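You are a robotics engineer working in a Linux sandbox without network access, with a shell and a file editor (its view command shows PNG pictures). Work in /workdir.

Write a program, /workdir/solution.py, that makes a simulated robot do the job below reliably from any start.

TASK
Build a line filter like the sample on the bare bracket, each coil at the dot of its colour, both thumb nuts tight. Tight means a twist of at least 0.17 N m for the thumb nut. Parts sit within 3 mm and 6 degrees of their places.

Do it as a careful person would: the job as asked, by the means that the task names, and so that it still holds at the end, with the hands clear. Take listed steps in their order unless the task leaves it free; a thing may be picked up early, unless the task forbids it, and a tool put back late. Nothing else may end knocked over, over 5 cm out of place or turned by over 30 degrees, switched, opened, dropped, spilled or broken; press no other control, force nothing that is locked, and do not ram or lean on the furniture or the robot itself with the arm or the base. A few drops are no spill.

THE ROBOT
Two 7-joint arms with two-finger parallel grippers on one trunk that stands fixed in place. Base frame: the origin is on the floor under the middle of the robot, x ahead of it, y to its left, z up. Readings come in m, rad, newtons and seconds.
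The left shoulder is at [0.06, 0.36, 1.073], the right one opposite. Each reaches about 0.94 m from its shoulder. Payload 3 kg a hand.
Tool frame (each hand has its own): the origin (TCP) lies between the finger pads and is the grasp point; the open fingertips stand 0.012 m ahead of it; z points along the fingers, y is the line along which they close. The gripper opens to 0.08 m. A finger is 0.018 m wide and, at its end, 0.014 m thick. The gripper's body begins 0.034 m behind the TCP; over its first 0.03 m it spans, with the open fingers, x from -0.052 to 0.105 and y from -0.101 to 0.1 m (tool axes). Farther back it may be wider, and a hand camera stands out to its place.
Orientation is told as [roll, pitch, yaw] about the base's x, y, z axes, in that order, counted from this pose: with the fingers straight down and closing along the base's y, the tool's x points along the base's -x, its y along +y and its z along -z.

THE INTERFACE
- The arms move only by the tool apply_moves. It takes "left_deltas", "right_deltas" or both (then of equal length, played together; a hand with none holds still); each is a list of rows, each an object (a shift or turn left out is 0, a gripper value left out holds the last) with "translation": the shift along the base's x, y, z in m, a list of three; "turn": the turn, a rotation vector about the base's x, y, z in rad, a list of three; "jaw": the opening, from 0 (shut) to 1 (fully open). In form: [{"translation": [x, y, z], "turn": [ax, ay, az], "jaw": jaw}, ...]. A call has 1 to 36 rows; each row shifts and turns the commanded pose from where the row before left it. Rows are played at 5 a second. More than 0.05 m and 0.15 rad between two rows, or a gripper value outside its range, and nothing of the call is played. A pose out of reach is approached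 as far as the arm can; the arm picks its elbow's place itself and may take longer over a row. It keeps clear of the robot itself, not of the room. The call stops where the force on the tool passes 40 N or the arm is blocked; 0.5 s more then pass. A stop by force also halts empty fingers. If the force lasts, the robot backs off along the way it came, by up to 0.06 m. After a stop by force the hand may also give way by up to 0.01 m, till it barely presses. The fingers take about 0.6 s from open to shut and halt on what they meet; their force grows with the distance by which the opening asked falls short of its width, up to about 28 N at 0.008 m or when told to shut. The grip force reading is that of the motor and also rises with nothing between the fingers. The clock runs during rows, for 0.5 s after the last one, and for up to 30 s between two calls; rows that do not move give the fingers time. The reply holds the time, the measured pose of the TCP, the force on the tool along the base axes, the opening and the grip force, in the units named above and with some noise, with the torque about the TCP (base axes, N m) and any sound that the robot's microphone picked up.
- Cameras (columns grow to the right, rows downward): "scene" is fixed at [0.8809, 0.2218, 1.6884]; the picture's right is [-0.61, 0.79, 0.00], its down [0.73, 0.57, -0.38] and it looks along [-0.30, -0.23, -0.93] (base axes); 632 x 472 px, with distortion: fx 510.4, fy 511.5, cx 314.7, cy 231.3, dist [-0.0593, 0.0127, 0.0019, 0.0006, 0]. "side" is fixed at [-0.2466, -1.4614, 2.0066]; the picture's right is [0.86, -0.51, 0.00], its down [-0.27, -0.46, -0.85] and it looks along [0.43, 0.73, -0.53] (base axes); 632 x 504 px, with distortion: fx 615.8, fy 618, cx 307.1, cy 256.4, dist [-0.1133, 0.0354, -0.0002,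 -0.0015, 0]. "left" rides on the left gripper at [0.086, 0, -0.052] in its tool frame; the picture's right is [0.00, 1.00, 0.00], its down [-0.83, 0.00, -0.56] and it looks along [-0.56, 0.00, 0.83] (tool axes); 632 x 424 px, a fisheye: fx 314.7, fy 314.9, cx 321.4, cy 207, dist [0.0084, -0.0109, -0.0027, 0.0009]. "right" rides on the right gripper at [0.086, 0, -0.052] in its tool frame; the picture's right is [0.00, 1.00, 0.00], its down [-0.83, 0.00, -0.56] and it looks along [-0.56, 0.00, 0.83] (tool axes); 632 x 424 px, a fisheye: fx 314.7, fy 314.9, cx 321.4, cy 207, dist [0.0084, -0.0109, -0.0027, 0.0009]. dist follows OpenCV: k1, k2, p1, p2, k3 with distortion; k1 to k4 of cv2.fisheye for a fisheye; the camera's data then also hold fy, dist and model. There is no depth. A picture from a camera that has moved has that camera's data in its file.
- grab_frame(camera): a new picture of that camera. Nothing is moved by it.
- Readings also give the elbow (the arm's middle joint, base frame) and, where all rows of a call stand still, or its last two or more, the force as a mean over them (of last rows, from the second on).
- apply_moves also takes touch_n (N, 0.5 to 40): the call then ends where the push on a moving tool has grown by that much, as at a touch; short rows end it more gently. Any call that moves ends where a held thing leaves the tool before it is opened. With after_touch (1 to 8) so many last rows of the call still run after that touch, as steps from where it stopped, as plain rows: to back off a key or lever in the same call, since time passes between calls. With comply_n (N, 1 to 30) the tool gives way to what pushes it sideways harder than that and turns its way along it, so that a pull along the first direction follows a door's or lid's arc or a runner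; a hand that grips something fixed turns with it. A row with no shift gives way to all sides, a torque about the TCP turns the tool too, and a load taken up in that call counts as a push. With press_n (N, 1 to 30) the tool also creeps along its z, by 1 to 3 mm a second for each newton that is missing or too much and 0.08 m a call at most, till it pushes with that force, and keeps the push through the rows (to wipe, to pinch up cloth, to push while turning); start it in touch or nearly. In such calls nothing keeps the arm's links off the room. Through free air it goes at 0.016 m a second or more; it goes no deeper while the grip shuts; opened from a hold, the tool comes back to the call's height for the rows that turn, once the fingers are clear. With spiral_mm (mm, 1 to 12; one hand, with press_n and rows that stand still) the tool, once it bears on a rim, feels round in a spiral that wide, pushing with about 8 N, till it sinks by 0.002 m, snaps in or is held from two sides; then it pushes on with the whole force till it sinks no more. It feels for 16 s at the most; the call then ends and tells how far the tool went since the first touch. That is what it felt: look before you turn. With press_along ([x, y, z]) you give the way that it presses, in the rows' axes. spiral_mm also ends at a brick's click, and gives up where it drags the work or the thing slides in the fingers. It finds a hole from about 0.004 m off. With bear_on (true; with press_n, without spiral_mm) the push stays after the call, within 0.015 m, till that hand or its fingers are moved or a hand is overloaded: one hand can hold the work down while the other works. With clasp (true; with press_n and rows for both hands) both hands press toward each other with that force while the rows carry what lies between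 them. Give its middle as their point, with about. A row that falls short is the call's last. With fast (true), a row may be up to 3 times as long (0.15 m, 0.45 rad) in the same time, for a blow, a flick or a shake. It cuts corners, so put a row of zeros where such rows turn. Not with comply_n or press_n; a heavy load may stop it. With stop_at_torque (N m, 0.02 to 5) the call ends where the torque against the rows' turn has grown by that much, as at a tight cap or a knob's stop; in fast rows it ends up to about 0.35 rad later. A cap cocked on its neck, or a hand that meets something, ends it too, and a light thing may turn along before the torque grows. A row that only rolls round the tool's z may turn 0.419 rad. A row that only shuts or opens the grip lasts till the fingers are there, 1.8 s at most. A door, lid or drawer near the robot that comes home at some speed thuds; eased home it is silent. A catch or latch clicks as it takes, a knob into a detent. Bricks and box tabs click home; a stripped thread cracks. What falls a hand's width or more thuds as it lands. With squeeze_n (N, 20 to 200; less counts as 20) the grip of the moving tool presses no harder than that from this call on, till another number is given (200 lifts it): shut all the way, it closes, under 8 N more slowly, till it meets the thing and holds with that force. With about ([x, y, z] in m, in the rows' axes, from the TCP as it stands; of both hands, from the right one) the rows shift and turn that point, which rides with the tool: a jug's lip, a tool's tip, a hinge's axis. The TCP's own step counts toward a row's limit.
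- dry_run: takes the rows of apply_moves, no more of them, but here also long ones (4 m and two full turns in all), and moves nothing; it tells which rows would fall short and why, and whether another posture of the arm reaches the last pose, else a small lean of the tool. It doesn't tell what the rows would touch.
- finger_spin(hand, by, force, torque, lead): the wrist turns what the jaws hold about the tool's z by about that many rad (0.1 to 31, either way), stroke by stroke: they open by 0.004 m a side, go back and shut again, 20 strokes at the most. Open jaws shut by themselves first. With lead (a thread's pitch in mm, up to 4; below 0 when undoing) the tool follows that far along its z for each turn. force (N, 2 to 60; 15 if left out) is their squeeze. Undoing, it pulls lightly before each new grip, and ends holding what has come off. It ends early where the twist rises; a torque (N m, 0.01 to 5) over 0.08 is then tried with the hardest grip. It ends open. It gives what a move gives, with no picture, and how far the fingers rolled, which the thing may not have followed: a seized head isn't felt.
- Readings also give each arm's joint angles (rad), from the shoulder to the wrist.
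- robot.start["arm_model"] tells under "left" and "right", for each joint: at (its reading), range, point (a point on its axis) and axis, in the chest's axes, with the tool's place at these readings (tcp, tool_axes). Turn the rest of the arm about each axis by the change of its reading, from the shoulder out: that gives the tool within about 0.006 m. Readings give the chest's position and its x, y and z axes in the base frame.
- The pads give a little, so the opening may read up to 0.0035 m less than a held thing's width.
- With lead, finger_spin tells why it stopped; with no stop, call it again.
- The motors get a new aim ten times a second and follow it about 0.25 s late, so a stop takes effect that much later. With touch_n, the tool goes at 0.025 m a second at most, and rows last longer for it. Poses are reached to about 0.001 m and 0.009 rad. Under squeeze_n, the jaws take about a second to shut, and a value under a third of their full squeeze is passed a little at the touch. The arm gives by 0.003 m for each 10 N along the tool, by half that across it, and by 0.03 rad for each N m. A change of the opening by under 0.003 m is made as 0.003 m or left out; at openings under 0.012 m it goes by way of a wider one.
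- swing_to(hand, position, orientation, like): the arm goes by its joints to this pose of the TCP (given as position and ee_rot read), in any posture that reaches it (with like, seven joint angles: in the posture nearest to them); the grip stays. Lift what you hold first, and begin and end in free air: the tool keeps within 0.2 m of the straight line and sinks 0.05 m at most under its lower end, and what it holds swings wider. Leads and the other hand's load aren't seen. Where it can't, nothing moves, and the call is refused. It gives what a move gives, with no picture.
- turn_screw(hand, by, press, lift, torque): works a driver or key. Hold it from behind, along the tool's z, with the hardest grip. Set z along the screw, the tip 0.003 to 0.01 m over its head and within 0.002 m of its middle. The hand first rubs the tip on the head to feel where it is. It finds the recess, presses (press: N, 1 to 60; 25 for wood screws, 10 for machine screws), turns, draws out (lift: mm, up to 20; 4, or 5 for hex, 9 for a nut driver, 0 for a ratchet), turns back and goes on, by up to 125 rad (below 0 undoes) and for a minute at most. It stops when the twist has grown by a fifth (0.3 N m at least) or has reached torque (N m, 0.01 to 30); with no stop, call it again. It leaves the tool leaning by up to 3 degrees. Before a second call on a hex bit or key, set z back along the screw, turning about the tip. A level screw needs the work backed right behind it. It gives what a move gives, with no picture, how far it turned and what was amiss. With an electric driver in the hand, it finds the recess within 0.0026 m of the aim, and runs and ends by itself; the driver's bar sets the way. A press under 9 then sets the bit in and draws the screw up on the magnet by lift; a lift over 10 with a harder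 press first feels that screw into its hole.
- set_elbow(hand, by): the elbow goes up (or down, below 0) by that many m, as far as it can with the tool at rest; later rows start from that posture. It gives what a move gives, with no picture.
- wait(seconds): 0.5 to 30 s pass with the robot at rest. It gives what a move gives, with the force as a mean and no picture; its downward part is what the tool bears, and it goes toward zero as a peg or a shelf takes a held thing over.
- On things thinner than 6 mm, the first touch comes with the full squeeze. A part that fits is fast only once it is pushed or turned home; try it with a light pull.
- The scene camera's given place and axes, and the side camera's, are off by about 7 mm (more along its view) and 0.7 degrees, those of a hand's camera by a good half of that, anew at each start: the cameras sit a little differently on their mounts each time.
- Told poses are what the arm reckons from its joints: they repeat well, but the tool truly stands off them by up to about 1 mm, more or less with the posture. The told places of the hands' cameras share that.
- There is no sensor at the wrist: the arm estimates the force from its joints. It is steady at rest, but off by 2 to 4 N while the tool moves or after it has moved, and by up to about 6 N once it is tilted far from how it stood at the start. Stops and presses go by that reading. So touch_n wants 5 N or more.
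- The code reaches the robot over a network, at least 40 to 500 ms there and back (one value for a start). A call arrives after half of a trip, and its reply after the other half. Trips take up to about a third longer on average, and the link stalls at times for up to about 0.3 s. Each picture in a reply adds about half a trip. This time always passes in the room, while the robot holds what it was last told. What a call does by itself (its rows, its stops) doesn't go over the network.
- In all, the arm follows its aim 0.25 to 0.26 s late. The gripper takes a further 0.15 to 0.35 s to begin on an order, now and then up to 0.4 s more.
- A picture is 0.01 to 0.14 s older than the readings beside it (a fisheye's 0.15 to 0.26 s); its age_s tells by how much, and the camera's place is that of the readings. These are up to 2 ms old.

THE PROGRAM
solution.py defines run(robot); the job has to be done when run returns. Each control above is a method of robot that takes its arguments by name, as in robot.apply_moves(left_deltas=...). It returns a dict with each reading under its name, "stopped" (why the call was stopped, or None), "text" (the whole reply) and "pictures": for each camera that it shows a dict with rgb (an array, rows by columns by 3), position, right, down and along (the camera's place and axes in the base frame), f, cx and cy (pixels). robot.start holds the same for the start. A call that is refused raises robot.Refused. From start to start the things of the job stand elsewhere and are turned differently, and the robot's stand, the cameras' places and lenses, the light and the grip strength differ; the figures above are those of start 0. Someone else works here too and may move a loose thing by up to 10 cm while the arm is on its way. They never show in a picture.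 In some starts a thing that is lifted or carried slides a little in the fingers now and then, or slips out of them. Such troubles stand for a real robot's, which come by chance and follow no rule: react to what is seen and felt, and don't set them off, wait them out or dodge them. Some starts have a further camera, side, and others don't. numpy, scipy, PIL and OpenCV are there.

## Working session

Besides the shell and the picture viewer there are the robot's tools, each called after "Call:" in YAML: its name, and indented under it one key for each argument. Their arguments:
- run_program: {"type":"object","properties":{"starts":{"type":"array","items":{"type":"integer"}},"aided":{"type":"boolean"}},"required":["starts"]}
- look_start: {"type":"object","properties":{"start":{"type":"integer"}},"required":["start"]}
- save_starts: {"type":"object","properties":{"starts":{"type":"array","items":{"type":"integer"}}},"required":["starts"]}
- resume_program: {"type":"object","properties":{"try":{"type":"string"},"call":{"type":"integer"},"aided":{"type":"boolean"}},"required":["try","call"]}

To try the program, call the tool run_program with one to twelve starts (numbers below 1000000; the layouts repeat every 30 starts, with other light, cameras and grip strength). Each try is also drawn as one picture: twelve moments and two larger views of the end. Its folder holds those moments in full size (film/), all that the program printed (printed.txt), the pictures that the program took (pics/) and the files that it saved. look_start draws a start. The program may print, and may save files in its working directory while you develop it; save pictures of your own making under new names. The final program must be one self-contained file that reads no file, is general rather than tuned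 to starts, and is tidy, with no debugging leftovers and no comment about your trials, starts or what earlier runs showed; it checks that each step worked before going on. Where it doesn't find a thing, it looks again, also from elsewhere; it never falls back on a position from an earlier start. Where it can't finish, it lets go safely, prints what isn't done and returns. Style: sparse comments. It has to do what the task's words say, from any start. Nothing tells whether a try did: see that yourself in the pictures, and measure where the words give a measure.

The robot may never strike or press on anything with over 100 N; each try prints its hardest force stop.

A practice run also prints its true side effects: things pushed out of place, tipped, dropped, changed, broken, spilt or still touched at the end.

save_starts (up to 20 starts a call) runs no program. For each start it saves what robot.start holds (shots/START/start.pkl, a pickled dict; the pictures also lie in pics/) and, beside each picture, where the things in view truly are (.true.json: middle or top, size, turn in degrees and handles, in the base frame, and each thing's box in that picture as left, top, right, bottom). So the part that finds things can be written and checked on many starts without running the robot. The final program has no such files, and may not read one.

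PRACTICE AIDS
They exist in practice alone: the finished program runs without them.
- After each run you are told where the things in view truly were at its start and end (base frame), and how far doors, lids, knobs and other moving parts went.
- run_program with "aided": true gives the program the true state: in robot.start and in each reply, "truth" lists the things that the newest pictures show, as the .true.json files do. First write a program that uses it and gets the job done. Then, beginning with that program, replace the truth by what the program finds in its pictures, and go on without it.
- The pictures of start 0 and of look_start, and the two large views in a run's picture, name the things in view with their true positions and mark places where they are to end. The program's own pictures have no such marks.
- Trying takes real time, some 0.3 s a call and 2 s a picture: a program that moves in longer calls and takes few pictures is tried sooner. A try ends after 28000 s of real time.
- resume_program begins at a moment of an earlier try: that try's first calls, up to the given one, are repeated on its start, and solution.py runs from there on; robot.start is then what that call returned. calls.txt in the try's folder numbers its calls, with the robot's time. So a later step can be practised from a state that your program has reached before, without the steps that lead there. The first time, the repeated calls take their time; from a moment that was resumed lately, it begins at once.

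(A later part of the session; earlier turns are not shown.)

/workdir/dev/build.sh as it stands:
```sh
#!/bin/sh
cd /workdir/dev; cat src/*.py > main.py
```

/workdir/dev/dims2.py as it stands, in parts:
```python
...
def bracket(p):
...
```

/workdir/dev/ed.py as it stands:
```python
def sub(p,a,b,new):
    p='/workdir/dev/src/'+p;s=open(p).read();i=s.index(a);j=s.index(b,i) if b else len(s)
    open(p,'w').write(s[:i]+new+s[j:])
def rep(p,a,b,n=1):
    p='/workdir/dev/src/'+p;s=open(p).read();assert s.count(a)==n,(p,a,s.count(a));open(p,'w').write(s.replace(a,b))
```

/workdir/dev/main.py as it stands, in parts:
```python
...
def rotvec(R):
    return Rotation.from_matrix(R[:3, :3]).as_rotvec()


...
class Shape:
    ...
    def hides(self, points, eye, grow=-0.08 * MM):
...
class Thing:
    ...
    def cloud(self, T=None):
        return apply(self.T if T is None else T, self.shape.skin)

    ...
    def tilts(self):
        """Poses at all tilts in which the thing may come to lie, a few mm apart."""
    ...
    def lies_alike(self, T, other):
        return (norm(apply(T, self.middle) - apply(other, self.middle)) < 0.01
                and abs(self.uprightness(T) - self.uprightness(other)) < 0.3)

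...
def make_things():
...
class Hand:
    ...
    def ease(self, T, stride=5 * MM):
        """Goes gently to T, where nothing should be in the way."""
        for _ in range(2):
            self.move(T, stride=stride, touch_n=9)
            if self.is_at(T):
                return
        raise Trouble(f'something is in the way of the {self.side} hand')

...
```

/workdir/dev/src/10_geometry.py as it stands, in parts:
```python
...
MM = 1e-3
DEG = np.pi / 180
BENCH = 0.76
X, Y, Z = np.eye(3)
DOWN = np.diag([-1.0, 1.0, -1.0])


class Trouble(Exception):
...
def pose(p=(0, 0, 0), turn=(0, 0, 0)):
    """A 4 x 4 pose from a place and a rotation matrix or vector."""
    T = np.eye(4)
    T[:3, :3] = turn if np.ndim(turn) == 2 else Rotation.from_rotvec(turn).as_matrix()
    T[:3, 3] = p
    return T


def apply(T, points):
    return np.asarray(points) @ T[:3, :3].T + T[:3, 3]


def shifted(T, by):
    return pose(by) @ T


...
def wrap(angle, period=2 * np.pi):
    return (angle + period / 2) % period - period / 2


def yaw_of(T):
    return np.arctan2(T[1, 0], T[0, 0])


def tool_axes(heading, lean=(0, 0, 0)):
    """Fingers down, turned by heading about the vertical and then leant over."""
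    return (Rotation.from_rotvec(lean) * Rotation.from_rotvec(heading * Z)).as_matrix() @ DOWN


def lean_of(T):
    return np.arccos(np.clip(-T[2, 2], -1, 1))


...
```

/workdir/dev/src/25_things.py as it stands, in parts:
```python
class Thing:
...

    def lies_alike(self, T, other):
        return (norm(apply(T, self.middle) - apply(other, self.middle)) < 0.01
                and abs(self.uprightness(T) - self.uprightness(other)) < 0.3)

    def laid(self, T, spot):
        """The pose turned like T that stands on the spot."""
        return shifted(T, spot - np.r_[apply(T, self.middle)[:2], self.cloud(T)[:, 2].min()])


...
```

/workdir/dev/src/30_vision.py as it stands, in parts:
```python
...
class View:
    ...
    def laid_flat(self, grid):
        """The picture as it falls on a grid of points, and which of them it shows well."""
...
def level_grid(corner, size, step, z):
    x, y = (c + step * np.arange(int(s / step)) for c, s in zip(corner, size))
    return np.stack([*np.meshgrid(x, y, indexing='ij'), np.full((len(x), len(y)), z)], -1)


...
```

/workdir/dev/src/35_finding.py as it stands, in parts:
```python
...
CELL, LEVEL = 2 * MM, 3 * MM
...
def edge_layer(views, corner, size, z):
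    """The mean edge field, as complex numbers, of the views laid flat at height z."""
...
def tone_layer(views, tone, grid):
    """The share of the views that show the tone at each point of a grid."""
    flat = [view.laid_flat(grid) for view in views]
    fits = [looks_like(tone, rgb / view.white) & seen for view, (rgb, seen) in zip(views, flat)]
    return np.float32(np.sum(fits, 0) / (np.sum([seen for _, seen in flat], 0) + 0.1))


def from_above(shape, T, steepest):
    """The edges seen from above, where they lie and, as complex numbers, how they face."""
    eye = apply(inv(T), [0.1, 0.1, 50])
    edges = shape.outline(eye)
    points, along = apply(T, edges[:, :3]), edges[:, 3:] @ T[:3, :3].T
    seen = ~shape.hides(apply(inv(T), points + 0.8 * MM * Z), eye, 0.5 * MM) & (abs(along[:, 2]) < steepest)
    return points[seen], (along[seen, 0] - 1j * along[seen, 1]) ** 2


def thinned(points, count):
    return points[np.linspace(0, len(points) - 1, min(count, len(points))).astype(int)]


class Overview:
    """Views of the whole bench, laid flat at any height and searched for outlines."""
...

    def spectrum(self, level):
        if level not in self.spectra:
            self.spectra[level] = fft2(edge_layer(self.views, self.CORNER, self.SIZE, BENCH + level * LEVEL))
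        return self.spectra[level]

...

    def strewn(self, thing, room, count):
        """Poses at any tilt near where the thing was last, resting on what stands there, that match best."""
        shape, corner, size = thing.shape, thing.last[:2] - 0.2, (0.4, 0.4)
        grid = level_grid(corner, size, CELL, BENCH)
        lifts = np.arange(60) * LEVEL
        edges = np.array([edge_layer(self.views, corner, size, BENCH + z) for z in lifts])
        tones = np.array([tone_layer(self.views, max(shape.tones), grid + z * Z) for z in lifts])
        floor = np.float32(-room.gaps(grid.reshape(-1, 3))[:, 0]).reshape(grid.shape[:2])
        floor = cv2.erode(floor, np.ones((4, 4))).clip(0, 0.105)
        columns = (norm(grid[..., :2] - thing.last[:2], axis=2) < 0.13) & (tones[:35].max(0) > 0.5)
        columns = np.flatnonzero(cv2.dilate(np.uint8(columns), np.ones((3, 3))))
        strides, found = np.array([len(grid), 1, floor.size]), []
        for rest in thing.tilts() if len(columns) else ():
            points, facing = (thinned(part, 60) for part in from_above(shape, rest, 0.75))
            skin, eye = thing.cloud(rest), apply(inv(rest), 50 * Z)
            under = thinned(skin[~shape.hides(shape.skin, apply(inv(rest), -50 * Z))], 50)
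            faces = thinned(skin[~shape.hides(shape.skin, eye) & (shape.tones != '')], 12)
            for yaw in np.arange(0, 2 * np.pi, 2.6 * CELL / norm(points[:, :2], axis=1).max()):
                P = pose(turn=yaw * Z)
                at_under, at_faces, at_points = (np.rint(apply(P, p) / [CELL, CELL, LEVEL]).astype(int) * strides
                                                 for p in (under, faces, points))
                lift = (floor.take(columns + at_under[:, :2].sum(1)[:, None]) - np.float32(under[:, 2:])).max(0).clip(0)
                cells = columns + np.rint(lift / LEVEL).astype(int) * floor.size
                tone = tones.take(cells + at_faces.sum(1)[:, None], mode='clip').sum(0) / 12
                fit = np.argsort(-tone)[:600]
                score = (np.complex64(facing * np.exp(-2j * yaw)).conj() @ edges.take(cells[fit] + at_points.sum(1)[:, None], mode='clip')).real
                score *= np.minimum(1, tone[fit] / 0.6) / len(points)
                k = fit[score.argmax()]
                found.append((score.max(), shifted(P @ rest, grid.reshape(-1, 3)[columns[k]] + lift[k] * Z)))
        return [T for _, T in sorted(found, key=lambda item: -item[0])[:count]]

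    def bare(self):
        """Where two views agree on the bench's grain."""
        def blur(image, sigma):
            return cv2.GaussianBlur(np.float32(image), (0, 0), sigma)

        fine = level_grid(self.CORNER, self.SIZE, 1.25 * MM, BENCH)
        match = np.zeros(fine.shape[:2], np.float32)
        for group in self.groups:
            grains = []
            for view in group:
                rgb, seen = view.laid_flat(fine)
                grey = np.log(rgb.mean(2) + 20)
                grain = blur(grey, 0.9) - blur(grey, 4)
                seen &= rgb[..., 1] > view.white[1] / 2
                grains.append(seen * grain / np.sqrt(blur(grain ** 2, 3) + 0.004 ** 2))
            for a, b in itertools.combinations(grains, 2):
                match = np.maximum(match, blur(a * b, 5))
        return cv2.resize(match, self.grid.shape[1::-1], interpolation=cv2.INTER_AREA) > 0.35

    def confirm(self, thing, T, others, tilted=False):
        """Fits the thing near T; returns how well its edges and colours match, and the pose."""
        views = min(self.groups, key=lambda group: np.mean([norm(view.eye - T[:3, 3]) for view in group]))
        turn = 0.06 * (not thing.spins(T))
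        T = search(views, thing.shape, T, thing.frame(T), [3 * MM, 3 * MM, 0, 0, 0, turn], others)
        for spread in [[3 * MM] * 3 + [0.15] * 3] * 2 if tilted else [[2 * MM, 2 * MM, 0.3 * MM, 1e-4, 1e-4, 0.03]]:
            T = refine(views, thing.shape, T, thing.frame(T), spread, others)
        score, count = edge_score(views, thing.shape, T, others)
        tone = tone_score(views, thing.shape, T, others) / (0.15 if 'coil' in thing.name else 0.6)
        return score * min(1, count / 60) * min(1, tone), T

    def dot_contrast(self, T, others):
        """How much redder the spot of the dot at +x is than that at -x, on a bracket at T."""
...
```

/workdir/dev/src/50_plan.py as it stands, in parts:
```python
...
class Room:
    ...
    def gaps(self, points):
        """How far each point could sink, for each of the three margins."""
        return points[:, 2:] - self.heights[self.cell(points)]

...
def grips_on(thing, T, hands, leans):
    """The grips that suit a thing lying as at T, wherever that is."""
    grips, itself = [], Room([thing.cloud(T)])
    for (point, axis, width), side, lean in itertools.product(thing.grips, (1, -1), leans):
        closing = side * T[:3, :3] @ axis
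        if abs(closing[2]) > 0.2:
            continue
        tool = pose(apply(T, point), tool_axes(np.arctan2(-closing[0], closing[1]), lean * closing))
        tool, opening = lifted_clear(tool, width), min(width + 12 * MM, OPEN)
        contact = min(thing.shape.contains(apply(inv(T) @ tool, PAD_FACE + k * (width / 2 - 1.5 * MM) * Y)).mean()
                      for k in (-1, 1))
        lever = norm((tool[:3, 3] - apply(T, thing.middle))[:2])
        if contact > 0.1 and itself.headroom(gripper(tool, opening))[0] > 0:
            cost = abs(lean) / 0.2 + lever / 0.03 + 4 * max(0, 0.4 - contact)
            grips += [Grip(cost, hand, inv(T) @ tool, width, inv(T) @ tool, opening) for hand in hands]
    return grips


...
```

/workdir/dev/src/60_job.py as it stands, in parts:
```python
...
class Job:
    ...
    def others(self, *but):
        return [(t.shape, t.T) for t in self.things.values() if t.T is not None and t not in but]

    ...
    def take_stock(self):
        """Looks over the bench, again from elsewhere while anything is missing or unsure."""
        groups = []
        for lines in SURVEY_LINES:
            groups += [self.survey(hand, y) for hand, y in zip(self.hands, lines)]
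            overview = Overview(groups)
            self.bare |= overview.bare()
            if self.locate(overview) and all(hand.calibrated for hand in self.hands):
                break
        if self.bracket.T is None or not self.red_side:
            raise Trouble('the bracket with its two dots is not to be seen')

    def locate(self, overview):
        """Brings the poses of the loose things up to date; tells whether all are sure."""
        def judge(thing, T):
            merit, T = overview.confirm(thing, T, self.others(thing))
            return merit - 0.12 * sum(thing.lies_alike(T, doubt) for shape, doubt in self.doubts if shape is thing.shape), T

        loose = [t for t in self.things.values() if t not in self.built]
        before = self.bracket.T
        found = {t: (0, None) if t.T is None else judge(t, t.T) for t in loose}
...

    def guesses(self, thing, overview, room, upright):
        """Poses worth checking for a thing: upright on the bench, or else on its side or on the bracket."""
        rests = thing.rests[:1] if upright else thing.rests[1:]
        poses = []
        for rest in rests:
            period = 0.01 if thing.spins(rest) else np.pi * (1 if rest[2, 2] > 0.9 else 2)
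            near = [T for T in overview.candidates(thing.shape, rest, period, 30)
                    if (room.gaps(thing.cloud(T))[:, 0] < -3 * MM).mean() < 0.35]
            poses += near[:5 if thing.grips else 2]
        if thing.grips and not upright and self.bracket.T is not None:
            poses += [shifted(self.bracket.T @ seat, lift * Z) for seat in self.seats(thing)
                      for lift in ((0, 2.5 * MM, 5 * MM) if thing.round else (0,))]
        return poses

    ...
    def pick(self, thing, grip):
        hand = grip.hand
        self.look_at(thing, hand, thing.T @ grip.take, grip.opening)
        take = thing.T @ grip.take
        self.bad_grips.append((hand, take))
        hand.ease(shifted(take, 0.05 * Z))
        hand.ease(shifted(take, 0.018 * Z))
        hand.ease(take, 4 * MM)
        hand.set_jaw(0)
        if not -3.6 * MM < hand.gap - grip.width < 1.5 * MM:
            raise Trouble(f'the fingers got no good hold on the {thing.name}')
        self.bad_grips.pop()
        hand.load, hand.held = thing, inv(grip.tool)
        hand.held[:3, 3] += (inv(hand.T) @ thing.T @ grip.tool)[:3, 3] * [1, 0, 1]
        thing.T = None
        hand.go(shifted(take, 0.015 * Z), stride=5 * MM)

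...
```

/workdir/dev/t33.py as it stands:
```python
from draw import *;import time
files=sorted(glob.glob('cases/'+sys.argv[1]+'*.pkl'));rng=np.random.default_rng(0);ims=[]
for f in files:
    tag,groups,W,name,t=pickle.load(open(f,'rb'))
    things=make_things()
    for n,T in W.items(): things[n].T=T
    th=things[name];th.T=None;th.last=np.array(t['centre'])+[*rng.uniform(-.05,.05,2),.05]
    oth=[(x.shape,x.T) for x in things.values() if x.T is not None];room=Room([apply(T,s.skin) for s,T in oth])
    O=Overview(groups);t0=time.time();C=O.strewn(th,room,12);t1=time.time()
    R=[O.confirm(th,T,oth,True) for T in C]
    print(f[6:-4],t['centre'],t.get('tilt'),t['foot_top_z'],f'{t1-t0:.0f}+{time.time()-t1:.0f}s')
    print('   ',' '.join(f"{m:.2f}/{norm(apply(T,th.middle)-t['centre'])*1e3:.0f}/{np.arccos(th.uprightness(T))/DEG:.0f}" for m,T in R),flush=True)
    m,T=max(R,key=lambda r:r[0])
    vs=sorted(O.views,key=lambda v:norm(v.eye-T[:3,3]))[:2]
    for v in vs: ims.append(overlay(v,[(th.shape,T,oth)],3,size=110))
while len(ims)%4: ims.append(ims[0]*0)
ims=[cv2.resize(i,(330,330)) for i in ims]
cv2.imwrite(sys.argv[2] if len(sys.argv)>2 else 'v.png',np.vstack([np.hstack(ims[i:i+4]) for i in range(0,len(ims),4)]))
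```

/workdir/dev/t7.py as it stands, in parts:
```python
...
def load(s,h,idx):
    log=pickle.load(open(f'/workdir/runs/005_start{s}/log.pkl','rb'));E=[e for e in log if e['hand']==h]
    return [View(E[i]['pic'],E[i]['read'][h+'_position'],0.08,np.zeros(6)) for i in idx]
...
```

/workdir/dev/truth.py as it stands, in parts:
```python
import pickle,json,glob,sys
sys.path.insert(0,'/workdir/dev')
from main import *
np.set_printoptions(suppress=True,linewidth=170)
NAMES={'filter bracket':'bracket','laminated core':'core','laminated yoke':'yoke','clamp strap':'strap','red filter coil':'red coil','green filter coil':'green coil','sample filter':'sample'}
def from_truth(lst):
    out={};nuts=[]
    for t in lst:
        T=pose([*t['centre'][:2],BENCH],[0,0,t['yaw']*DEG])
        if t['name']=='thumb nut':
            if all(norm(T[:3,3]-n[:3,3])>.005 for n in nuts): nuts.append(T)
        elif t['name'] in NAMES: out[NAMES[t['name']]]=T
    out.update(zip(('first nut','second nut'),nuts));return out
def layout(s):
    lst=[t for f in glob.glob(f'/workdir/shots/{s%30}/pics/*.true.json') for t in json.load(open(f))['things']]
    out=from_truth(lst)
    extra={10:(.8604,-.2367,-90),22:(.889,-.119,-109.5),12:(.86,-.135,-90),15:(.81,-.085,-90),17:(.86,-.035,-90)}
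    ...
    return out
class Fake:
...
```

View /workdir/dev/v.png

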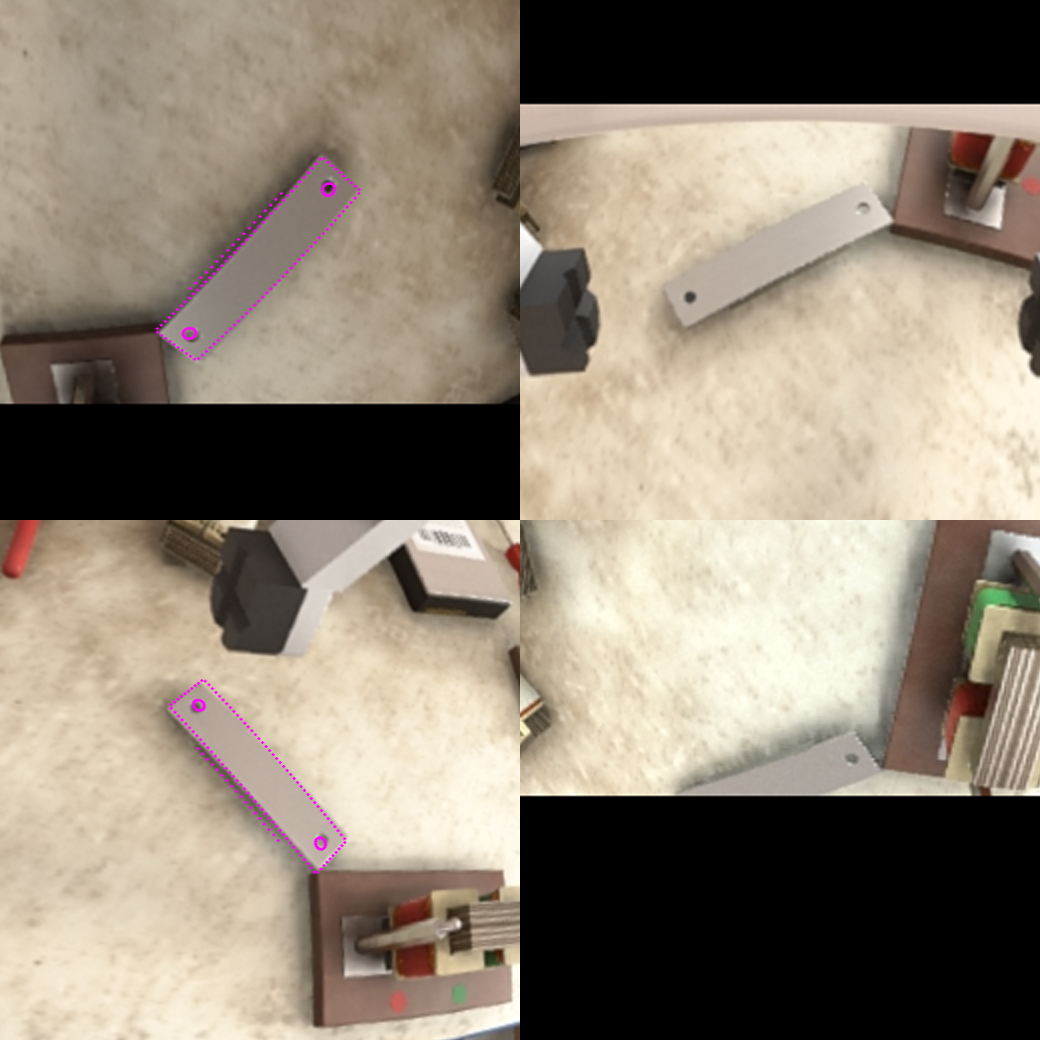

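```bash
cd /workdir/dev; python3 - <<'EOF'
from ed import *
sub('35_finding.py','    def strewn(self','    def bare(self)','''    def strewn(self, thing, room, count):
        """The best-matching poses at any tilt near where the thing was last, resting on what stands there."""
        shape, views = thing.shape, self.nearest(thing.last)
        corner, size = thing.last[:2] - 0.2, (0.4, 0.4)
        grid = level_grid(corner, size, CELL, BENCH)
        heights, taken = np.arange(60) * LEVEL, ~bare_bench([views], corner, size)
        edges = np.array([edge_layer(views, corner, size, BENCH + z) for z in heights])
        tones = np.array([tone_layer(views, max(shape.tones), grid + z * Z) * taken for z in heights])
        floor = np.float32(-room.gaps(grid.reshape(-1, 3))[:, 0]).reshape(taken.shape)
        floor = cv2.erode(floor, np.ones((4, 4))).clip(0, 0.105)
        columns = (norm(grid[..., :2] - thing.last[:2], axis=2) < 0.13) & (tones[:35].max(0) > 0.5)
        columns = np.flatnonzero(cv2.dilate(np.uint8(columns), np.ones((3, 3))))

        def steps(points):
            return (np.rint(points / [CELL, CELL, LEVEL]).astype(int) @ [len(grid), 1, floor.size])[:, None]

        found = []
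        for rest in thing.tilts() if len(columns) else ():
            points, facing = (thinned(part, 60) for part in from_above(shape, rest, 0.75))
            from_below, from_top = (~shape.hides(shape.skin, apply(inv(rest), z * Z)) for z in (-50, 50))
            under = thinned(thing.cloud(rest)[from_below], 50)
            faces = thinned(thing.cloud(rest)[from_top & (shape.tones != '')], 12)
            for yaw in np.arange(0, 2 * np.pi, 2.6 * CELL / norm(points[:, :2], axis=1).max()):
                P = pose(turn=yaw * Z)
                lift = floor.take(columns + steps(apply(P, under) * [1, 1, 0])) - np.float32(under[:, 2:])
                lift = lift.max(0).clip(0)
                cells = columns + np.rint(lift / LEVEL).astype(int) * floor.size
                tone = tones.take(cells + steps(apply(P, faces)), mode='clip').sum(0) / 12
                likely = np.argsort(-tone)[:600]
                seen = edges.take(cells[likely] + steps(apply(P, points)), mode='clip')
                score = (np.complex64(facing * np.exp(-2j * yaw)).conj() @ seen).real
                score *= np.minimum(1, tone[likely] / 0.6) / len(points)
                best = likely[score.argmax()]
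                found.append((score.max(), shifted(P @ rest, grid.reshape(-1, 3)[columns[best]] + lift[best] * Z)))
        return [T for _, T in sorted(found, key=lambda item: -item[0])[:count]]

''')
sub('35_finding.py','    def bare(self)','    def confirm(','')
rep('35_finding.py','def from_above(','''def bare_bench(groups, corner, size):
    """The cells in which two views of a group agree on the bench's grain."""
    def blur(image, sigma):
        return cv2.GaussianBlur(np.float32(image), (0, 0), sigma)

    fine = level_grid(corner, size, 1.25 * MM, BENCH)
    match = np.zeros(fine.shape[:2], np.float32)
    for group in groups:
        grains = []
        for view in group:
            rgb, seen = view.laid_flat(fine)
            grey = np.log(rgb.mean(2) + 20)
            grain = blur(grey, 0.9) - blur(grey, 4)
            seen &= rgb[..., 1] > view.white[1] / 2
            grains.append(seen * grain / np.sqrt(blur(grain ** 2, 3) + 0.004 ** 2))
        for a, b in itertools.combinations(grains, 2):
            match = np.maximum(match, blur(a * b, 5))
    return cv2.resize(match, [int(s / CELL) for s in size[::-1]], interpolation=cv2.INTER_AREA) > 0.35


def from_above(''')
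rep('35_finding.py','''    def spectrum(self, level):''','''    def nearest(self, point):
        return min(self.groups, key=lambda group: np.mean([norm(view.eye - point) for view in group]))

    def spectrum(self, level):''')
rep('35_finding.py','''        views = min(self.groups, key=lambda group: np.mean([norm(view.eye - T[:3, 3]) for view in group]))
''','''        views = self.nearest(T[:3, 3])
''')
rep('60_job.py','self.bare |= overview.bare()','self.bare |= bare_bench(groups, Overview.CORNER, Overview.SIZE)')
sub('60_job.py','    def locate(self','    def guesses(','''    def doubt(self, thing, T):
        """What speaks against a pose: it proved wrong before, or it is far from where the thing was last."""
        wrong = sum(thing.lies_alike(T, other) for shape, other in self.doubts if shape is thing.shape)
        far = thing.last is not None and norm(apply(T, thing.middle)[:2] - thing.last[:2]) > 0.15
        return 0.12 * (wrong + far)

    def locate(self, overview):
        """Brings the poses of the loose things up to date; tells whether all are sure."""
        def consider(thing, poses, least, tilted=False):
            for T in poses:
                merit, T = overview.confirm(thing, T, self.others(thing), tilted)
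                merit -= self.doubt(thing, T) + 0.07 * tilted
                if merit > merits[thing]:
                    merits[thing], best[thing] = merit, T
            thing.T = best[thing] if merits[thing] > least else None

        loose = [t for t in self.things.values() if t not in self.built]
        merits, best, before = dict.fromkeys(loose, 0), {}, self.bracket.T
        for thing in [t for t in loose if t.T is not None]:
            place = apply(thing.T, thing.middle)
            consider(thing, [thing.T], 0.45)
            if thing.T is None:
                thing.last = place
        for upright, least in ((True, 0.5), (False, 0.38)):
            for thing in [t for t in loose if t.T is None or t.last is not None]:
                consider(thing, self.guesses(thing, overview, upright), least)
        for thing in [t for t in loose if t.grips and t.last is not None and merits[t] < 0.55]:
            poses = overview.strewn(thing, self.room(thing), 10)
            consider(thing, poses + [best[thing]] * (thing in best), 0.34, tilted=True)
        self.orient(overview, before)
        return self.red_side != 0 and min(merits.values()) > 0.42

    def orient(self, overview, before):
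        """Turns the sample and the bracket the right way round by their dots; what is built follows the bracket."""
        for thing in [self.things['sample']] + [self.bracket] * (not self.built):
            if thing.T is not None:
                ways = [thing.T, thing.T @ HALF_TURN]
                contrasts = [overview.dot_contrast(T, self.others(thing)) for T in ways]
                thing.T, contrast = ways[np.abs(contrasts).argmax()], max(contrasts, key=abs)
                if thing is self.bracket:
                    self.red_side = np.sign(contrast) * (abs(contrast) > 0.2)
        if self.built and self.bracket.T is None:
            self.bracket.T = before
        elif self.built:
            if abs(wrap(yaw_of(self.bracket.T) - yaw_of(before))) > np.pi / 2:
                self.bracket.T = self.bracket.T @ HALF_TURN
            for thing in self.built:
                thing.T = self.bracket.T @ inv(before) @ thing.T

''')
rep('60_job.py','''    def guesses(self, thing, overview, room, upright):
        """Poses worth checking for a thing: upright on the bench, or else on its side or on the bracket."""
        rests = thing.rests[:1] if upright else thing.rests[1:]
        poses = []
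        for rest in rests:
''','''    def guesses(self, thing, overview, upright):
        """Poses worth checking for a thing: upright on the bench, or else on its side or on the bracket."""
        room = self.room(thing, *self.built) if thing is self.bracket else self.room(thing)
        poses = []
        for rest in thing.rests[:1] if upright else thing.rests[1:]:
''')
rep('10_geometry.py','DOWN = np.diag([-1.0, 1.0, -1.0])\n','DOWN = np.diag([-1.0, 1.0, -1.0])\nHALF_TURN = np.diag([-1.0, -1.0, 1.0, 1.0])\n')
rep('60_job.py','''        self.bad_grips.append((hand, take))
        hand.ease(shifted(take, 0.05 * Z))
        hand.ease(shifted(take, 0.018 * Z))
''','''        closing = (thing.T @ grip.tool)[:3, 1]
        up = Z - closing[2] * closing
        self.bad_grips.append((hand, take))
        thing.last = take[:3, 3]
        hand.ease(shifted(take, 0.05 * Z))
        hand.ease(shifted(take, 0.018 * up))
''')
rep('50_plan.py','''        if abs(closing[2]) > 0.2:
            continue
        tool = pose(apply(T, point), tool_axes(np.arctan2(-closing[0], closing[1]), lean * closing))
''','''        if abs(closing[2]) > 0.6:
            continue
        down = (closing[2] * closing - Z) / np.sqrt(1 - closing[2] ** 2)
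        tool = pose(apply(T, point), lean * closing) @ pose(turn=np.c_[np.cross(closing, down), closing, down])
''')
rep('50_plan.py','cost = abs(lean) / 0.2 + lever','cost = lean_of(tool) / 0.2 + lever')
EOF
sh build.sh; cat > t35.py <<'EOF'
"""locate on the collected cases"""
from truth import *;import time
class J(Job):
    def __init__(s):
        s.things=make_things();s.bracket=s.things['bracket'];s.core=s.things['core'];s.built=[];s.doubts=[];s.red_side=1
files=sorted(glob.glob('cases/'+sys.argv[1]+'*.pkl'));rng=np.random.default_rng(0)
old=Overview.confirm;REC=[]
def conf(o,th,T,oth,tilted=False):
    r=old(o,th,T,oth,tilted);REC.append((th.name,tilted,*r));return r
Overview.confirm=conf
for f in files[int(sys.argv[2])::2]:
    tag,groups,W,name,t=pickle.load(open(f,'rb'));j=J();REC.clear()
    for n,T in W.items(): j.things[n].T=T
    j.built=[x for x in j.things.values() if x.grips and x.T is not None and x.T[2,3]>.77 and norm(x.T[:2,3]-j.bracket.T[:2,3])<.06 and x.name!=name]
    th=j.things[name];th.T=None;th.last=np.array(t['centre'])+[*rng.uniform(-.05,.05,2),.05]
    t0=time.time();ok=j.locate(Overview(groups))
    d=lambda T:norm(apply(T,th.middle)-t['centre'])*1e3
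    mine=[r for r in REC if r[0]==name];s=''
    for tl in(False,True):
        g=[r[2] for r in mine if r[1]==tl and d(r[3])<4 and abs(abs(r[3][2,2])-abs(np.cos(t.get('tilt',0)*DEG)))<.2];b=[r[2] for r in mine if r[1]==tl and d(r[3])>=8]
        s+=f' {"tilt" if tl else "flat"} {max(g+[0]):.2f}/x{max(b+[0]):.2f}'
    print(f[6:-4],t.get('tilt'),ok,s,'->',None if th.T is None else f'{d(th.T):.0f}mm {np.arccos(np.clip(th.T[2,2],-1,1))/DEG:.0f}deg',[n for n,x in j.things.items() if x.T is None],f'{time.time()-t0:.0f}s',flush=True)
EOF
export OMP_NUM_THREADS=1; (timeout 1500 python3 t35.py '' 1 > a.txt 2>&1 &); timeout 1500 python3 t35.py '' 0 > b.txt 2>&1 & sleep 570; cat /workdir/dev/a.txt /workdir/dev/b.txt
```

```text
flat_024_7_36_yoke 90 True  flat 0.60/x0.35 tilt 0.00/x0.00 -> 1mm 90deg [] 10s
flat_026_3016_19_strap 180 False  flat 0.40/x0.36 tilt 0.60/x0.53 -> 2mm 176deg [] 68s
flat_026_3018_44_core 90 True  flat 0.56/x0.20 tilt 0.00/x0.00 -> 1mm 90deg [] 7s
flat_026_3019_35_core 90 True  flat 0.63/x0.22 tilt 0.00/x0.00 -> 1mm 90deg [] 9s
flat_026_3020_19_redcoil 90 True  flat 0.60/x0.54 tilt 0.00/x0.00 -> 0mm 90deg [] 20s
flat_026_3020_68_redcoil 90 True  flat 0.57/x0.54 tilt 0.00/x0.00 -> 1mm 90deg [] 6s
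flat_026_3021_18_core 90 True  flat 0.67/x0.29 tilt 0.00/x0.00 -> 1mm 90deg [] 11s
flat_026_3021_27_core 90 True  flat 0.69/x0.22 tilt 0.00/x0.00 -> 1mm 90deg [] 9s
flat_026_3023_27_redcoil 90 True  flat 0.63/x0.34 tilt 0.00/x0.00 -> 1mm 90deg [] 17s
flat_026_4044_17_core 90 True  flat 0.66/x0.27 tilt 0.00/x0.00 -> 0mm 90deg [] 10s
flat_026_4045_21_redcoil 90 True  flat 0.67/x0.30 tilt 0.00/x0.00 -> 1mm 90deg [] 8s
odd_024_12_68_firstnut 145 False  flat 0.00/x0.33 tilt 0.00/x0.36 -> 6mm 11deg [] 27s
odd_026_3021_68_strap 5 True  flat 0.59/x0.32 tilt 0.00/x0.00 -> 3mm 0deg [] 8s
odd_026_4047_51_firstnut 0 True  flat 0.00/x0.37 tilt 0.76/x0.38 -> 1mm 1deg [] 27s
flat_024_12_42_firstnut 180 True  flat 0.79/x0.34 tilt 0.00/x0.00 -> 0mm 0deg [] 10s
flat_026_3016_19_redcoil 90 False  flat 0.62/x0.34 tilt 0.00/x0.00 -> 1mm 90deg [] 72s
flat_026_3018_26_core 90 True  flat 0.58/x0.11 tilt 0.00/x0.00 -> 2mm 90deg [] 10s
flat_026_3019_26_core 90 True  flat 0.55/x0.20 tilt 0.69/x0.00 -> 1mm 90deg [] 38s
flat_026_3020_19_core 90 True  flat 0.56/x0.26 tilt 0.00/x0.00 -> 0mm 90deg [] 19s
Traceback (most recent call last):
  File "/workdir/dev/t35.py", line 16, in <module>
    t0=time.time();ok=j.locate(Overview(groups))
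                      ~~~~~~~~^^^^^^^^^^^^^^^^^^
  File "/workdir/dev/main.py", line 1288, in locate
    poses = overview.strewn(thing, self.room(thing), 10)
  File "/workdir/dev/main.py", line 764, in strewn
    for yaw in np.arange(0, 2 * np.pi, 2.6 * CELL / norm(points[:, :2], axis=1).max()):
                                                    ~~~~~~~~~~~~~~~~~~~~~~~~~~~~~~~^^
ValueError: zero-size array to reduction operation maximum which has no identity
```

```bash
cd /workdir/dev; grep -n "OFF\|TROUBLE\|PICK\|SETDOWN" ../runs/026_start3018/trace.txt | cut -c1-260 | head -50; head -5 ../runs/026_start3018/calls.txt | cut -c1-200; ls ../runs/026_start3018 | head -40
```

```text
8:[26 47s] PICK red coil right cost 3.0 at [-12.   0.  36.] w 0.04 lean 30 tilt 0 open 52 from [ 0.62  -0.094  0.759]
11:[34 92s] SETDOWN red coil L60 tip0 up0 [ 594.1 -175.9  776. ][-73.7  66.3  73.7]
13:[36 97s]    OFF stopped in row 5 (right hand): the held thing left the tool; the commanded pose is now the measured one [ 0.8  0.6 19.5] [ 0.003 -0.003 -0.   ] spare [0.1367 2.6285] q [0.967, 0.794, -0.379, 1.71, -0.614, 1.34, -0.702] F [-1.5, 0.0, -0.5]
14:[37 99s] TROUBLE the red coil slipped out of the fingers
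18:[67 155s] PICK core left cost 3.8 at [ 0. -8. 44.] w 0.062 lean 40 tilt 0 open 74 from [0.642 0.236 0.76 ]
21:[76 187s] SETDOWN core L50 tip0 up0 [642.2 264.6 771. ][-89.6   9.4  -9.4]
23:[81 201s] TROUBLE INJECTED
27:[111 256s] PICK core left cost 3.2 at [-0.  5. 44.] w 0.062 lean 30 tilt 0 open 74 from [0.642 0.264 0.771]
30:[120 292s] SETDOWN core L60 tip0 up1 [648. 264. 760.][  0.   0. 120.]
32:[123 300s] TROUBLE the core touched down too early
33:[124 301s] SETDOWN core L60 tip0 up1 [592. 264. 760.][ -0.    0.  120.1]
37:[157 367s] PICK core left cost 0.7 at [-23.   0.  52.] w 0.022 lean 0 tilt 0 open 34 from [0.594 0.264 0.759]
41:[166 398s] TROUBLE the core slipped out of the fingers
45:[196 452s] PICK core left cost 1.8 at [-0.  8. 44.] w 0.062 lean 10 tilt 0 open 74 from [0.646 0.242 0.771]
48:[204 487s] SETDOWN core L60 tip20 up1 [676. 208. 760.][  0.   0. -12.]
50:[210 505s] PICK core left cost 0.8 at [22. -0. 52.] w 0.022 lean 0 tilt 0 open 34 from [0.676 0.208 0.76 ]
60:[232 539s] PICK red coil right cost 0.0 at [ 0.  0. 40.] w 0.04 lean 0 tilt 0 open 52 from [ 0.583 -0.093  0.76 ]
63:[242 562s]    OFF None [  5.1 -62.  -24.5] [0.002 0.    0.081] spare [0.0985 2.6918] q [2.854, -1.511, -1.578, 1.635, -1.511, 1.56, -0.459] F [1.1, 0.1, -1.3]
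64:[243 562s]    OFF None [  5.4 -61.8 -24.5] [0.004 0.001 0.081] spare [0.0985 2.6918] q [2.855, -1.511, -1.578, 1.634, -1.51, 1.559, -0.463] F [0.7, -0.4, -1.2]
65:[243 562s] TROUBLE the right hand did not get through
66:[245 565s] SETDOWN red coil L0 tip0 up1 [564. -44. 760.][ -0.    0.  103.6]
70:[277 626s] PICK red coil left cost 4.1 at [-12.  -0.   4.] w 0.04 lean 30 tilt 0 open 52 from [0.848 0.267 0.776]
72:[280 643s] TROUBLE the red coil does not lie where and how it was taken to
75:[310 697s] PICK red coil right cost 0.0 at [ 0.  0. 40.] w 0.04 lean 0 tilt 0 open 52 from [ 0.564 -0.045  0.76 ]
78:[319 724s]    OFF None [ -1.3 -61.6 -32.3] [ 0.003 -0.004  0.031] spare [0.0968 2.6961] q [2.854, -1.531, -1.581, 1.655, -1.534, 1.555, -0.391] F [-0.1, -0.1, -1.5]
79:[320 725s]    OFF None [ -1.2 -61.8 -32.3] [ 0.003 -0.004  0.031] spare [0.0968 2.6961] q [2.854, -1.531, -1.581, 1.655, -1.534, 1.553, -0.391] F [-0.3, 0.1, -1.6]
80:[320 725s] TROUBLE the right hand did not get through
81:[322 727s] SETDOWN red coil L0 tip0 up1 [564. -16. 760.][-0.  -0.  54.9]
85:[354 786s] PICK red coil right cost 0.0 at [-0.  0. 40.] w 0.04 lean 0 tilt 0 open 52 from [ 0.564 -0.017  0.759]
88:[362 809s] TROUBLE the right hand did not get through
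91:[392 868s] PICK red coil right cost 0.0 at [ 0. -0. 40.] w 0.04 lean 0 tilt 0 open 52 from [ 0.564 -0.018  0.759]
102:[416 916s] PICK green coil left cost 0.0 at [ 0.  0. 40.] w 0.04 lean 0 tilt 0 open 52 from [0.755 0.138 0.761]
113:[440 964s] PICK yoke right cost 0.4 at [-0.  0. 14.] w 0.022 lean 0 tilt 0 open 34 from [ 0.759 -0.063  0.759]
122:[468 1010s]    OFF None [-0.3 -0.3 -6.9] [-0.  0. -0.] spare [0.0932 2.6091] q [0.52, 0.752, 0.201, 1.503, -0.175, 0.902, -0.942] F [-0.1, -0.8, -0.6]
125:[472 1014s] PICK strap left cost 0.7 at [-0. -0. 15.] w 0.029 lean 0 tilt 0 open 41 from [0.742 0.034 0.758]
135:[497 1054s] PICK first nut right cost 0.4 at [ 0.  0. 15.] w 0.024 lean 0 tilt 0 open 36 from [ 0.603 -0.228  0.759]
145:[524 1096s] PICK second nut left cost 0.4 at [ 0.  0. 15.] w 0.024 lean 0 tilt 0 open 36 from [ 0.568 -0.213  0.759]
155:[554 1148s]    OFF None [ 1.  -2.1 -2.6] [ 0.003 -0.002 -0.007] spare [0.392  2.4455] q [-0.475, -0.394, 0.112, 2.686, 0.054, 0.846, -0.414] F [0.3, -0.5, 0.0]
1 1.9 s apply_moves
2 3.0 s wait
3 3.2 s grab_frame
4 4.9 s apply_moves
5 6.0 s wait
calls.txt
film
film.png
job_111.pkl
job_157.pkl
job_196.pkl
job_210.pkl
job_232.pkl
job_26.pkl
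job_277.pkl
job_310.pkl
job_354.pkl
job_392.pkl
job_416.pkl
job_440.pkl
job_472.pkl
job_497.pkl
job_524.pkl
job_67.pkl
log.pkl
pics
printed.txt
solution.py
trace.txt
```

```bash
cd /workdir/dev; python3 - <<'EOF'
from ed import *
rep('35_finding.py','points + 0.8 * MM * Z), eye, 0.5 * MM)','points + MM * Z), eye, 0.5 * MM)')
EOF
sh build.sh; cat b.txt | tail -3; export OMP_NUM_THREADS=1; timeout 560 python3 t33.py 'odd_024'; python3 -c "
from truth import *
tag,groups,W,name,t=pickle.load(open('cases/odd_024_12_68_firstnut.pkl','rb'))
print({n:None if T is None else T[:3,3].round(3) for n,T in W.items()})
O=Overview(groups)
for g in groups: print([v.eye.round(2) for v in g])
"
```

```text
    return umr_maximum(a, axis, None, out, keepdims, initial, where)
ValueError: zero-size array to reduction operation maximum which has no identity
odd_024_12_68_firstnut [0.709, 0.161, 0.861] 145 [0.848, 0.875] 19+4s
    0.46/6/22 0.11/127/96 0.13/84/78 0.44/6/13 0.45/6/11 0.45/6/12 0.02/15/87 0.09/85/121 0.45/6/11 0.31/8/91 0.38/4/167 0.30/5/4
{'sample': array([ 0.854, -0.123,  0.76 ]), 'bracket': array([0.713, 0.118, 0.759]), 'red coil': array([0.714, 0.143, 0.79 ]), 'green coil': array([0.712, 0.093, 0.79 ]), 'first nut': None, 'second nut': array([ 0.702, -0.086,  0.76 ]), 'core': array([0.714, 0.118, 0.776]), 'strap': array([0.713, 0.118, 0.84 ]), 'yoke': array([0.713, 0.117, 0.832])}
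[array([0.63, 0.29, 1.07]), array([0.44, 0.29, 0.99]), array([0.69, 0.3 , 1.06]), array([0.7 , 0.28, 1.06])]
[array([ 0.63, -0.08,  1.07]), array([ 0.44, -0.08,  0.99]), array([ 0.7 , -0.07,  1.06]), array([ 0.7 , -0.09,  1.06])]
```

```bash
cd /workdir/dev; python3 - <<'EOF'
from ed import *
rep('35_finding.py','shape, views = thing.shape, self.nearest(thing.last)','shape, views = thing.shape, self.views')
rep('35_finding.py','~bare_bench([views], corner, size)','~bare_bench(self.groups, corner, size)')
rep('35_finding.py','''    def nearest(self, point):
        return min(self.groups, key=lambda group: np.mean([norm(view.eye - point) for view in group]))

''','')
rep('35_finding.py','''        views = self.nearest(T[:3, 3])
''','''        views = min(self.groups, key=lambda group: np.mean([norm(view.eye - T[:3, 3]) for view in group]))
''')
rep('35_finding.py','''            for yaw in np.arange(0, 2 * np.pi, 2.6 * CELL / norm(points[:, :2], axis=1).max()):
                P = pose(turn=yaw * Z)
                lift =''','''            for yaw in np.arange(0, 2 * np.pi, 2.6 * CELL / thing.radius):
                P = pose(turn=yaw * Z)
                lift =''')
rep('35_finding.py','''        return [T for _, T in sorted(found, key=lambda item: -item[0])[:count]]
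''','''        poses = []
        for _, T in sorted(found, key=lambda item: -item[0])[:30 * count]:
            if not any(thing.lies_alike(T, other, 4 * MM, 0.25) for other in poses):
                poses.append(T)
        return poses[:count]
''')
sub('25_things.py','    def lies_alike(','    def laid(','''    def lies_alike(self, T, other, near, angle):
        return (norm(apply(T, self.middle) - apply(other, self.middle)) < near
                and min(norm(rotvec(T @ S @ inv(other))) for S in self.twins) < angle)

''')
rep('60_job.py','thing.lies_alike(T, other) for','thing.lies_alike(T, other, 0.01, 0.7) for')
rep('60_job.py','overview.strewn(thing, self.room(thing), 10)','overview.strewn(thing, self.room(thing), 14)')
EOF
sh build.sh; export OMP_NUM_THREADS=1; (timeout 560 python3 t35.py 'flat_026_[34]0[24]' 1 > a.txt 2>&1 &); timeout 560 python3 t35.py 'odd' 0; timeout 300 python3 t35.py 'odd' 1; cat a.txt
```

```text
odd_024_12_68_firstnut 145 True  flat 0.00/x0.33 tilt 0.56/x0.36 -> 4mm 34deg [] 46s
odd_026_3021_68_strap 5 True  flat 0.59/x0.32 tilt 0.00/x0.00 -> 3mm 0deg [] 7s
odd_026_4047_51_firstnut 0 True  flat 0.00/x0.37 tilt 0.76/x0.38 -> 1mm 1deg [] 49s
odd_026_3016_19_core 4 False  flat 0.34/x0.22 tilt 0.48/x0.38 -> 1mm 4deg [] 127s
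flat_026_3020_19_redcoil 90 True  flat 0.60/x0.54 tilt 0.00/x0.00 -> 0mm 90deg [] 26s
flat_026_3020_68_redcoil 90 True  flat 0.57/x0.54 tilt 0.00/x0.00 -> 1mm 90deg [] 11s
flat_026_3021_18_core 90 True  flat 0.67/x0.29 tilt 0.00/x0.00 -> 1mm 90deg [] 17s
flat_026_3021_27_core 90 True  flat 0.69/x0.22 tilt 0.00/x0.00 -> 1mm 90deg [] 15s
flat_026_3023_27_redcoil 90 True  flat 0.63/x0.34 tilt 0.00/x0.00 -> 1mm 90deg [] 27s
flat_026_4044_17_core 90 True  flat 0.66/x0.27 tilt 0.00/x0.00 -> 0mm 90deg [] 15s
flat_026_4045_21_redcoil 90 True  flat 0.67/x0.30 tilt 0.00/x0.00 -> 1mm 90deg [] 12sTraceback (most recent call last):
  File "/workdir/dev/t35.py", line 16, in <module>
    t0=time.time();ok=j.locate(Overview(groups))
                      ~~~~~~~~^^^^^^^^^^^^^^^^^^
  File "/workdir/dev/main.py", line 1290, in locate
    consider(thing, poses + [best[thing]] * (thing in best), 0.34, tilted=True)
                             ~~~~^^^^^^^
KeyError: <main.Thing object at 0x7f7c8dee51d0>
```

```bash
cd /workdir/dev; python3 - <<'EOF'
from ed import *
rep('60_job.py','''            poses = overview.strewn(thing, self.room(thing), 14)
            consider(thing, poses + [best[thing]] * (thing in best), 0.34, tilted=True)
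''','''            poses = overview.strewn(thing, self.room(thing), 14)
            consider(thing, [*poses, best[thing]] if thing in best else poses, 0.34, tilted=True)
''')
EOF
sh build.sh
cat > /workdir/solution.py <<'EOF'
import sys; sys.path.insert(0,'/workdir/dev')
from main import *
def run(robot):
    s=robot.start
    def show(t,r): print(t,r.get('time_s'),r['right_position'],r['right_joint angles'],r['right_elbow'],r.get('stopped'))
    show('start',s);print(s['left_joint angles'],list(s))
    r=robot.set_elbow(hand='right',by=0.3);show('elbow',r)
    r=robot.swing_to(hand='right',position=r['right_position'],orientation=r['right_ee_rot'],like=[0,0,0,2.3,0,0.9,0]);show('swing',r);print(r['text'])
    for k in range(3):
        r=robot.apply_moves(right_deltas=[{'translation':[0.02,0.04,0]}]*4);show('move',r)
EOF
sed -n 225,234p ../runs/026_start3018/calls.txt; grep -n "^\[27[0-9]" ../runs/026_start3018/trace.txt | cut -c1-150
```

```text
225 531.4 s apply_moves
226 533.0 s apply_moves
227 534.1 s apply_moves
228 535.3 s apply_moves
229 536.7 s apply_moves
230 538.2 s apply_moves
231 539.3 s wait
232 539.4 s grab_frame
233 544.8 s apply_moves
234 549.4 s apply_moves
68:[277 626s] LOCATE True 7s cpu [(True, np.float64(0.7603)), (True, np.float64(0.758))] -1.0 sample:[747, -209, 760] bracket:[613, 90, 759] red coil:
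69:[277 626s]    TRUTH red filter coil [0.564, -0.045, 0.78] -77.0 180 [0.76, 0.8]
70:[277 626s] PICK red coil left cost 4.1 at [-12.  -0.   4.] w 0.04 lean 30 tilt 0 open 52 from [0.848 0.267 0.776]
```

Call:
resume_program:
  try: "026_start3018"
  call: 277

```text
start 3018: the program ran to its end; ended at 636 s after 5 calls; force stops 0; side effects: none; picture: runs/027_start3018/film.png
truly, at the start (base frame, m): filter bracket middle [0.614, 0.089, 0.81], turned -82.0 degrees; laminated core middle [0.642, 0.237, 0.788], turned -11.0 degrees; laminated yoke middle [0.759, -0.062, 0.767], turned -68.0 degrees; clamp strap middle [0.742, 0.035, 0.764], turned 142.0 degrees; red filter coil middle [0.619, -0.092, 0.78], turned 120.0 degrees; green filter coil middle [0.754, 0.139, 0.78], turned -1.0 degrees; thumb nut middle [0.641, -0.179, 0.766], turned 37.0 degrees; thumb nut middle [0.567, -0.211, 0.766], turned -59.0 degrees; sample filter middle [0.747, -0.21, 0.827], turned -94.0 degrees; copper coil middle [0.852, 0.14, 0.778], turned -125.0 degrees; choke core middle [0.856, 0.153, 0.778], turned -125.0 degrees
truly, at the end (base frame, m): filter bracket middle [0.614, 0.089, 0.81], turned -82.0 degrees; laminated core middle [0.614, 0.089, 0.804], turned -82.0 degrees; laminated yoke middle [0.759, -0.062, 0.767], turned -68.0 degrees; clamp strap middle [0.742, 0.035, 0.764], turned 142.0 degrees; red filter coil middle [0.564, -0.045, 0.78], turned -77.0 degrees; green filter coil middle [0.754, 0.139, 0.78], turned -1.0 degrees; thumb nut middle [0.602, -0.227, 0.766], turned 16.0 degrees; thumb nut middle [0.567, -0.211, 0.766], turned -59.0 degrees; sample filter middle [0.747, -0.21, 0.827], turned -94.0 degrees; choke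 core middle [0.865, 0.058, 0.778], turned -70.0 degrees; copper coil middle [0.873, 0.048, 0.778], turned -70.0 degrees; copper coil middle [0.865, 0.071, 0.778], turned -70.0 degrees; hard disk middle [0.9, -0.055, 0.773], turned -84.0 degrees; copper coil middle [0.852, 0.14, 0.778], turned -125.0 degrees; steel yoke middle [0.894, 0.069, 0.778], turned -70.0 degrees; choke core middle [0.856, 0.153, 0.778], turned -125.0 degrees
start 626.4 [0.4187, -0.4999, 0.9997] [1.052, -1.438, -1.204, 2.569, -1.19, 1.648, 0.517] [-0.0269, -0.6671, 1.1438] None
[0.56, -0.639, -0.927, 2.651, -0.606, 0.993, 0.101] ['stopped', 'text', 'time_s', 'left_position', 'left_ee_rot', 'left_ft_force', 'left_moment', 'left_finger_gap', 'left_gripper_force', 'left_joint angles', 'left_elbow', 'right_position', 'right_ee_rot', 'right_ft_force', 'right_moment', 'right_finger_gap', 'right_gripper_force', 'right_joint angles', 'right_elbow', "right joints allow a turn about the tool's z of", 'chest position', 'chest axes', 'pictures', 'arm_model']
elbow 628.8 [0.4198, -0.4995, 0.9995] [0.093, -0.442, -0.473, 2.677, -0.253, 0.876, -0.175] [-0.0051, -0.4041, 1.3899] None
swing 630.4 [0.4197, -0.4992, 0.9992] [-0.384, -0.398, 0.012, 2.686, 0.012, 0.852, -0.379] [0.0171, -0.342, 1.3959] None
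time_s: 630.4
left_position: [0.4208, 0.4993, 0.9998]
left_ee_rot: [0.003, -0.009, 0.004]
left_ft_force: [1.5, -0.5, 0.9]
left_moment: [0.02, 0.16, 0.01]
left_finger_gap: 0.0799
left_gripper_force: 0.0
left_joint angles: [0.559, -0.639, -0.927, 2.651, -0.607, 0.993, 0.101]
left_elbow: [-0.0308, 0.4952, 1.3559]
right_position: [0.4197, -0.4992, 0.9992]
right_ee_rot: [0.003, -0.003, -0.002]
right_ft_force: [-0.6, -0.4, 0.5]
right_moment: [0.05, -0.06, 0.24]
right_finger_gap: 0.0799
right_gripper_force: 0.1
right_joint angles: [-0.384, -0.398, 0.012, 2.686, 0.012, 0.852, -0.379]
right_elbow: [0.0171, -0.342, 1.3959]
chest position: [-0.0, 0.0, 1.073]
chest axes: [[1.0, 0.0, 0.0], [0.0, 1.0, 0.0], [0.0, 0.0, 1.0]]
move 632.6 [0.4993, -0.3406, 0.9995] [-0.209, -0.236, 0.251, 2.524, 0.082, 0.843, -0.017] [0.0679, -0.3412, 1.3988] None
move 634.1 [0.5791, -0.1799, 0.9987] [-0.079, 0.094, 0.417, 2.157, -0.049, 0.897, 0.368] [0.1669, -0.3351, 1.3802] None
move 635.5 [0.6595, -0.0211, 0.999] [0.173, 0.534, 0.422, 1.555, -0.239, 1.107, 0.654] [0.2758, -0.288, 1.3071] None
```

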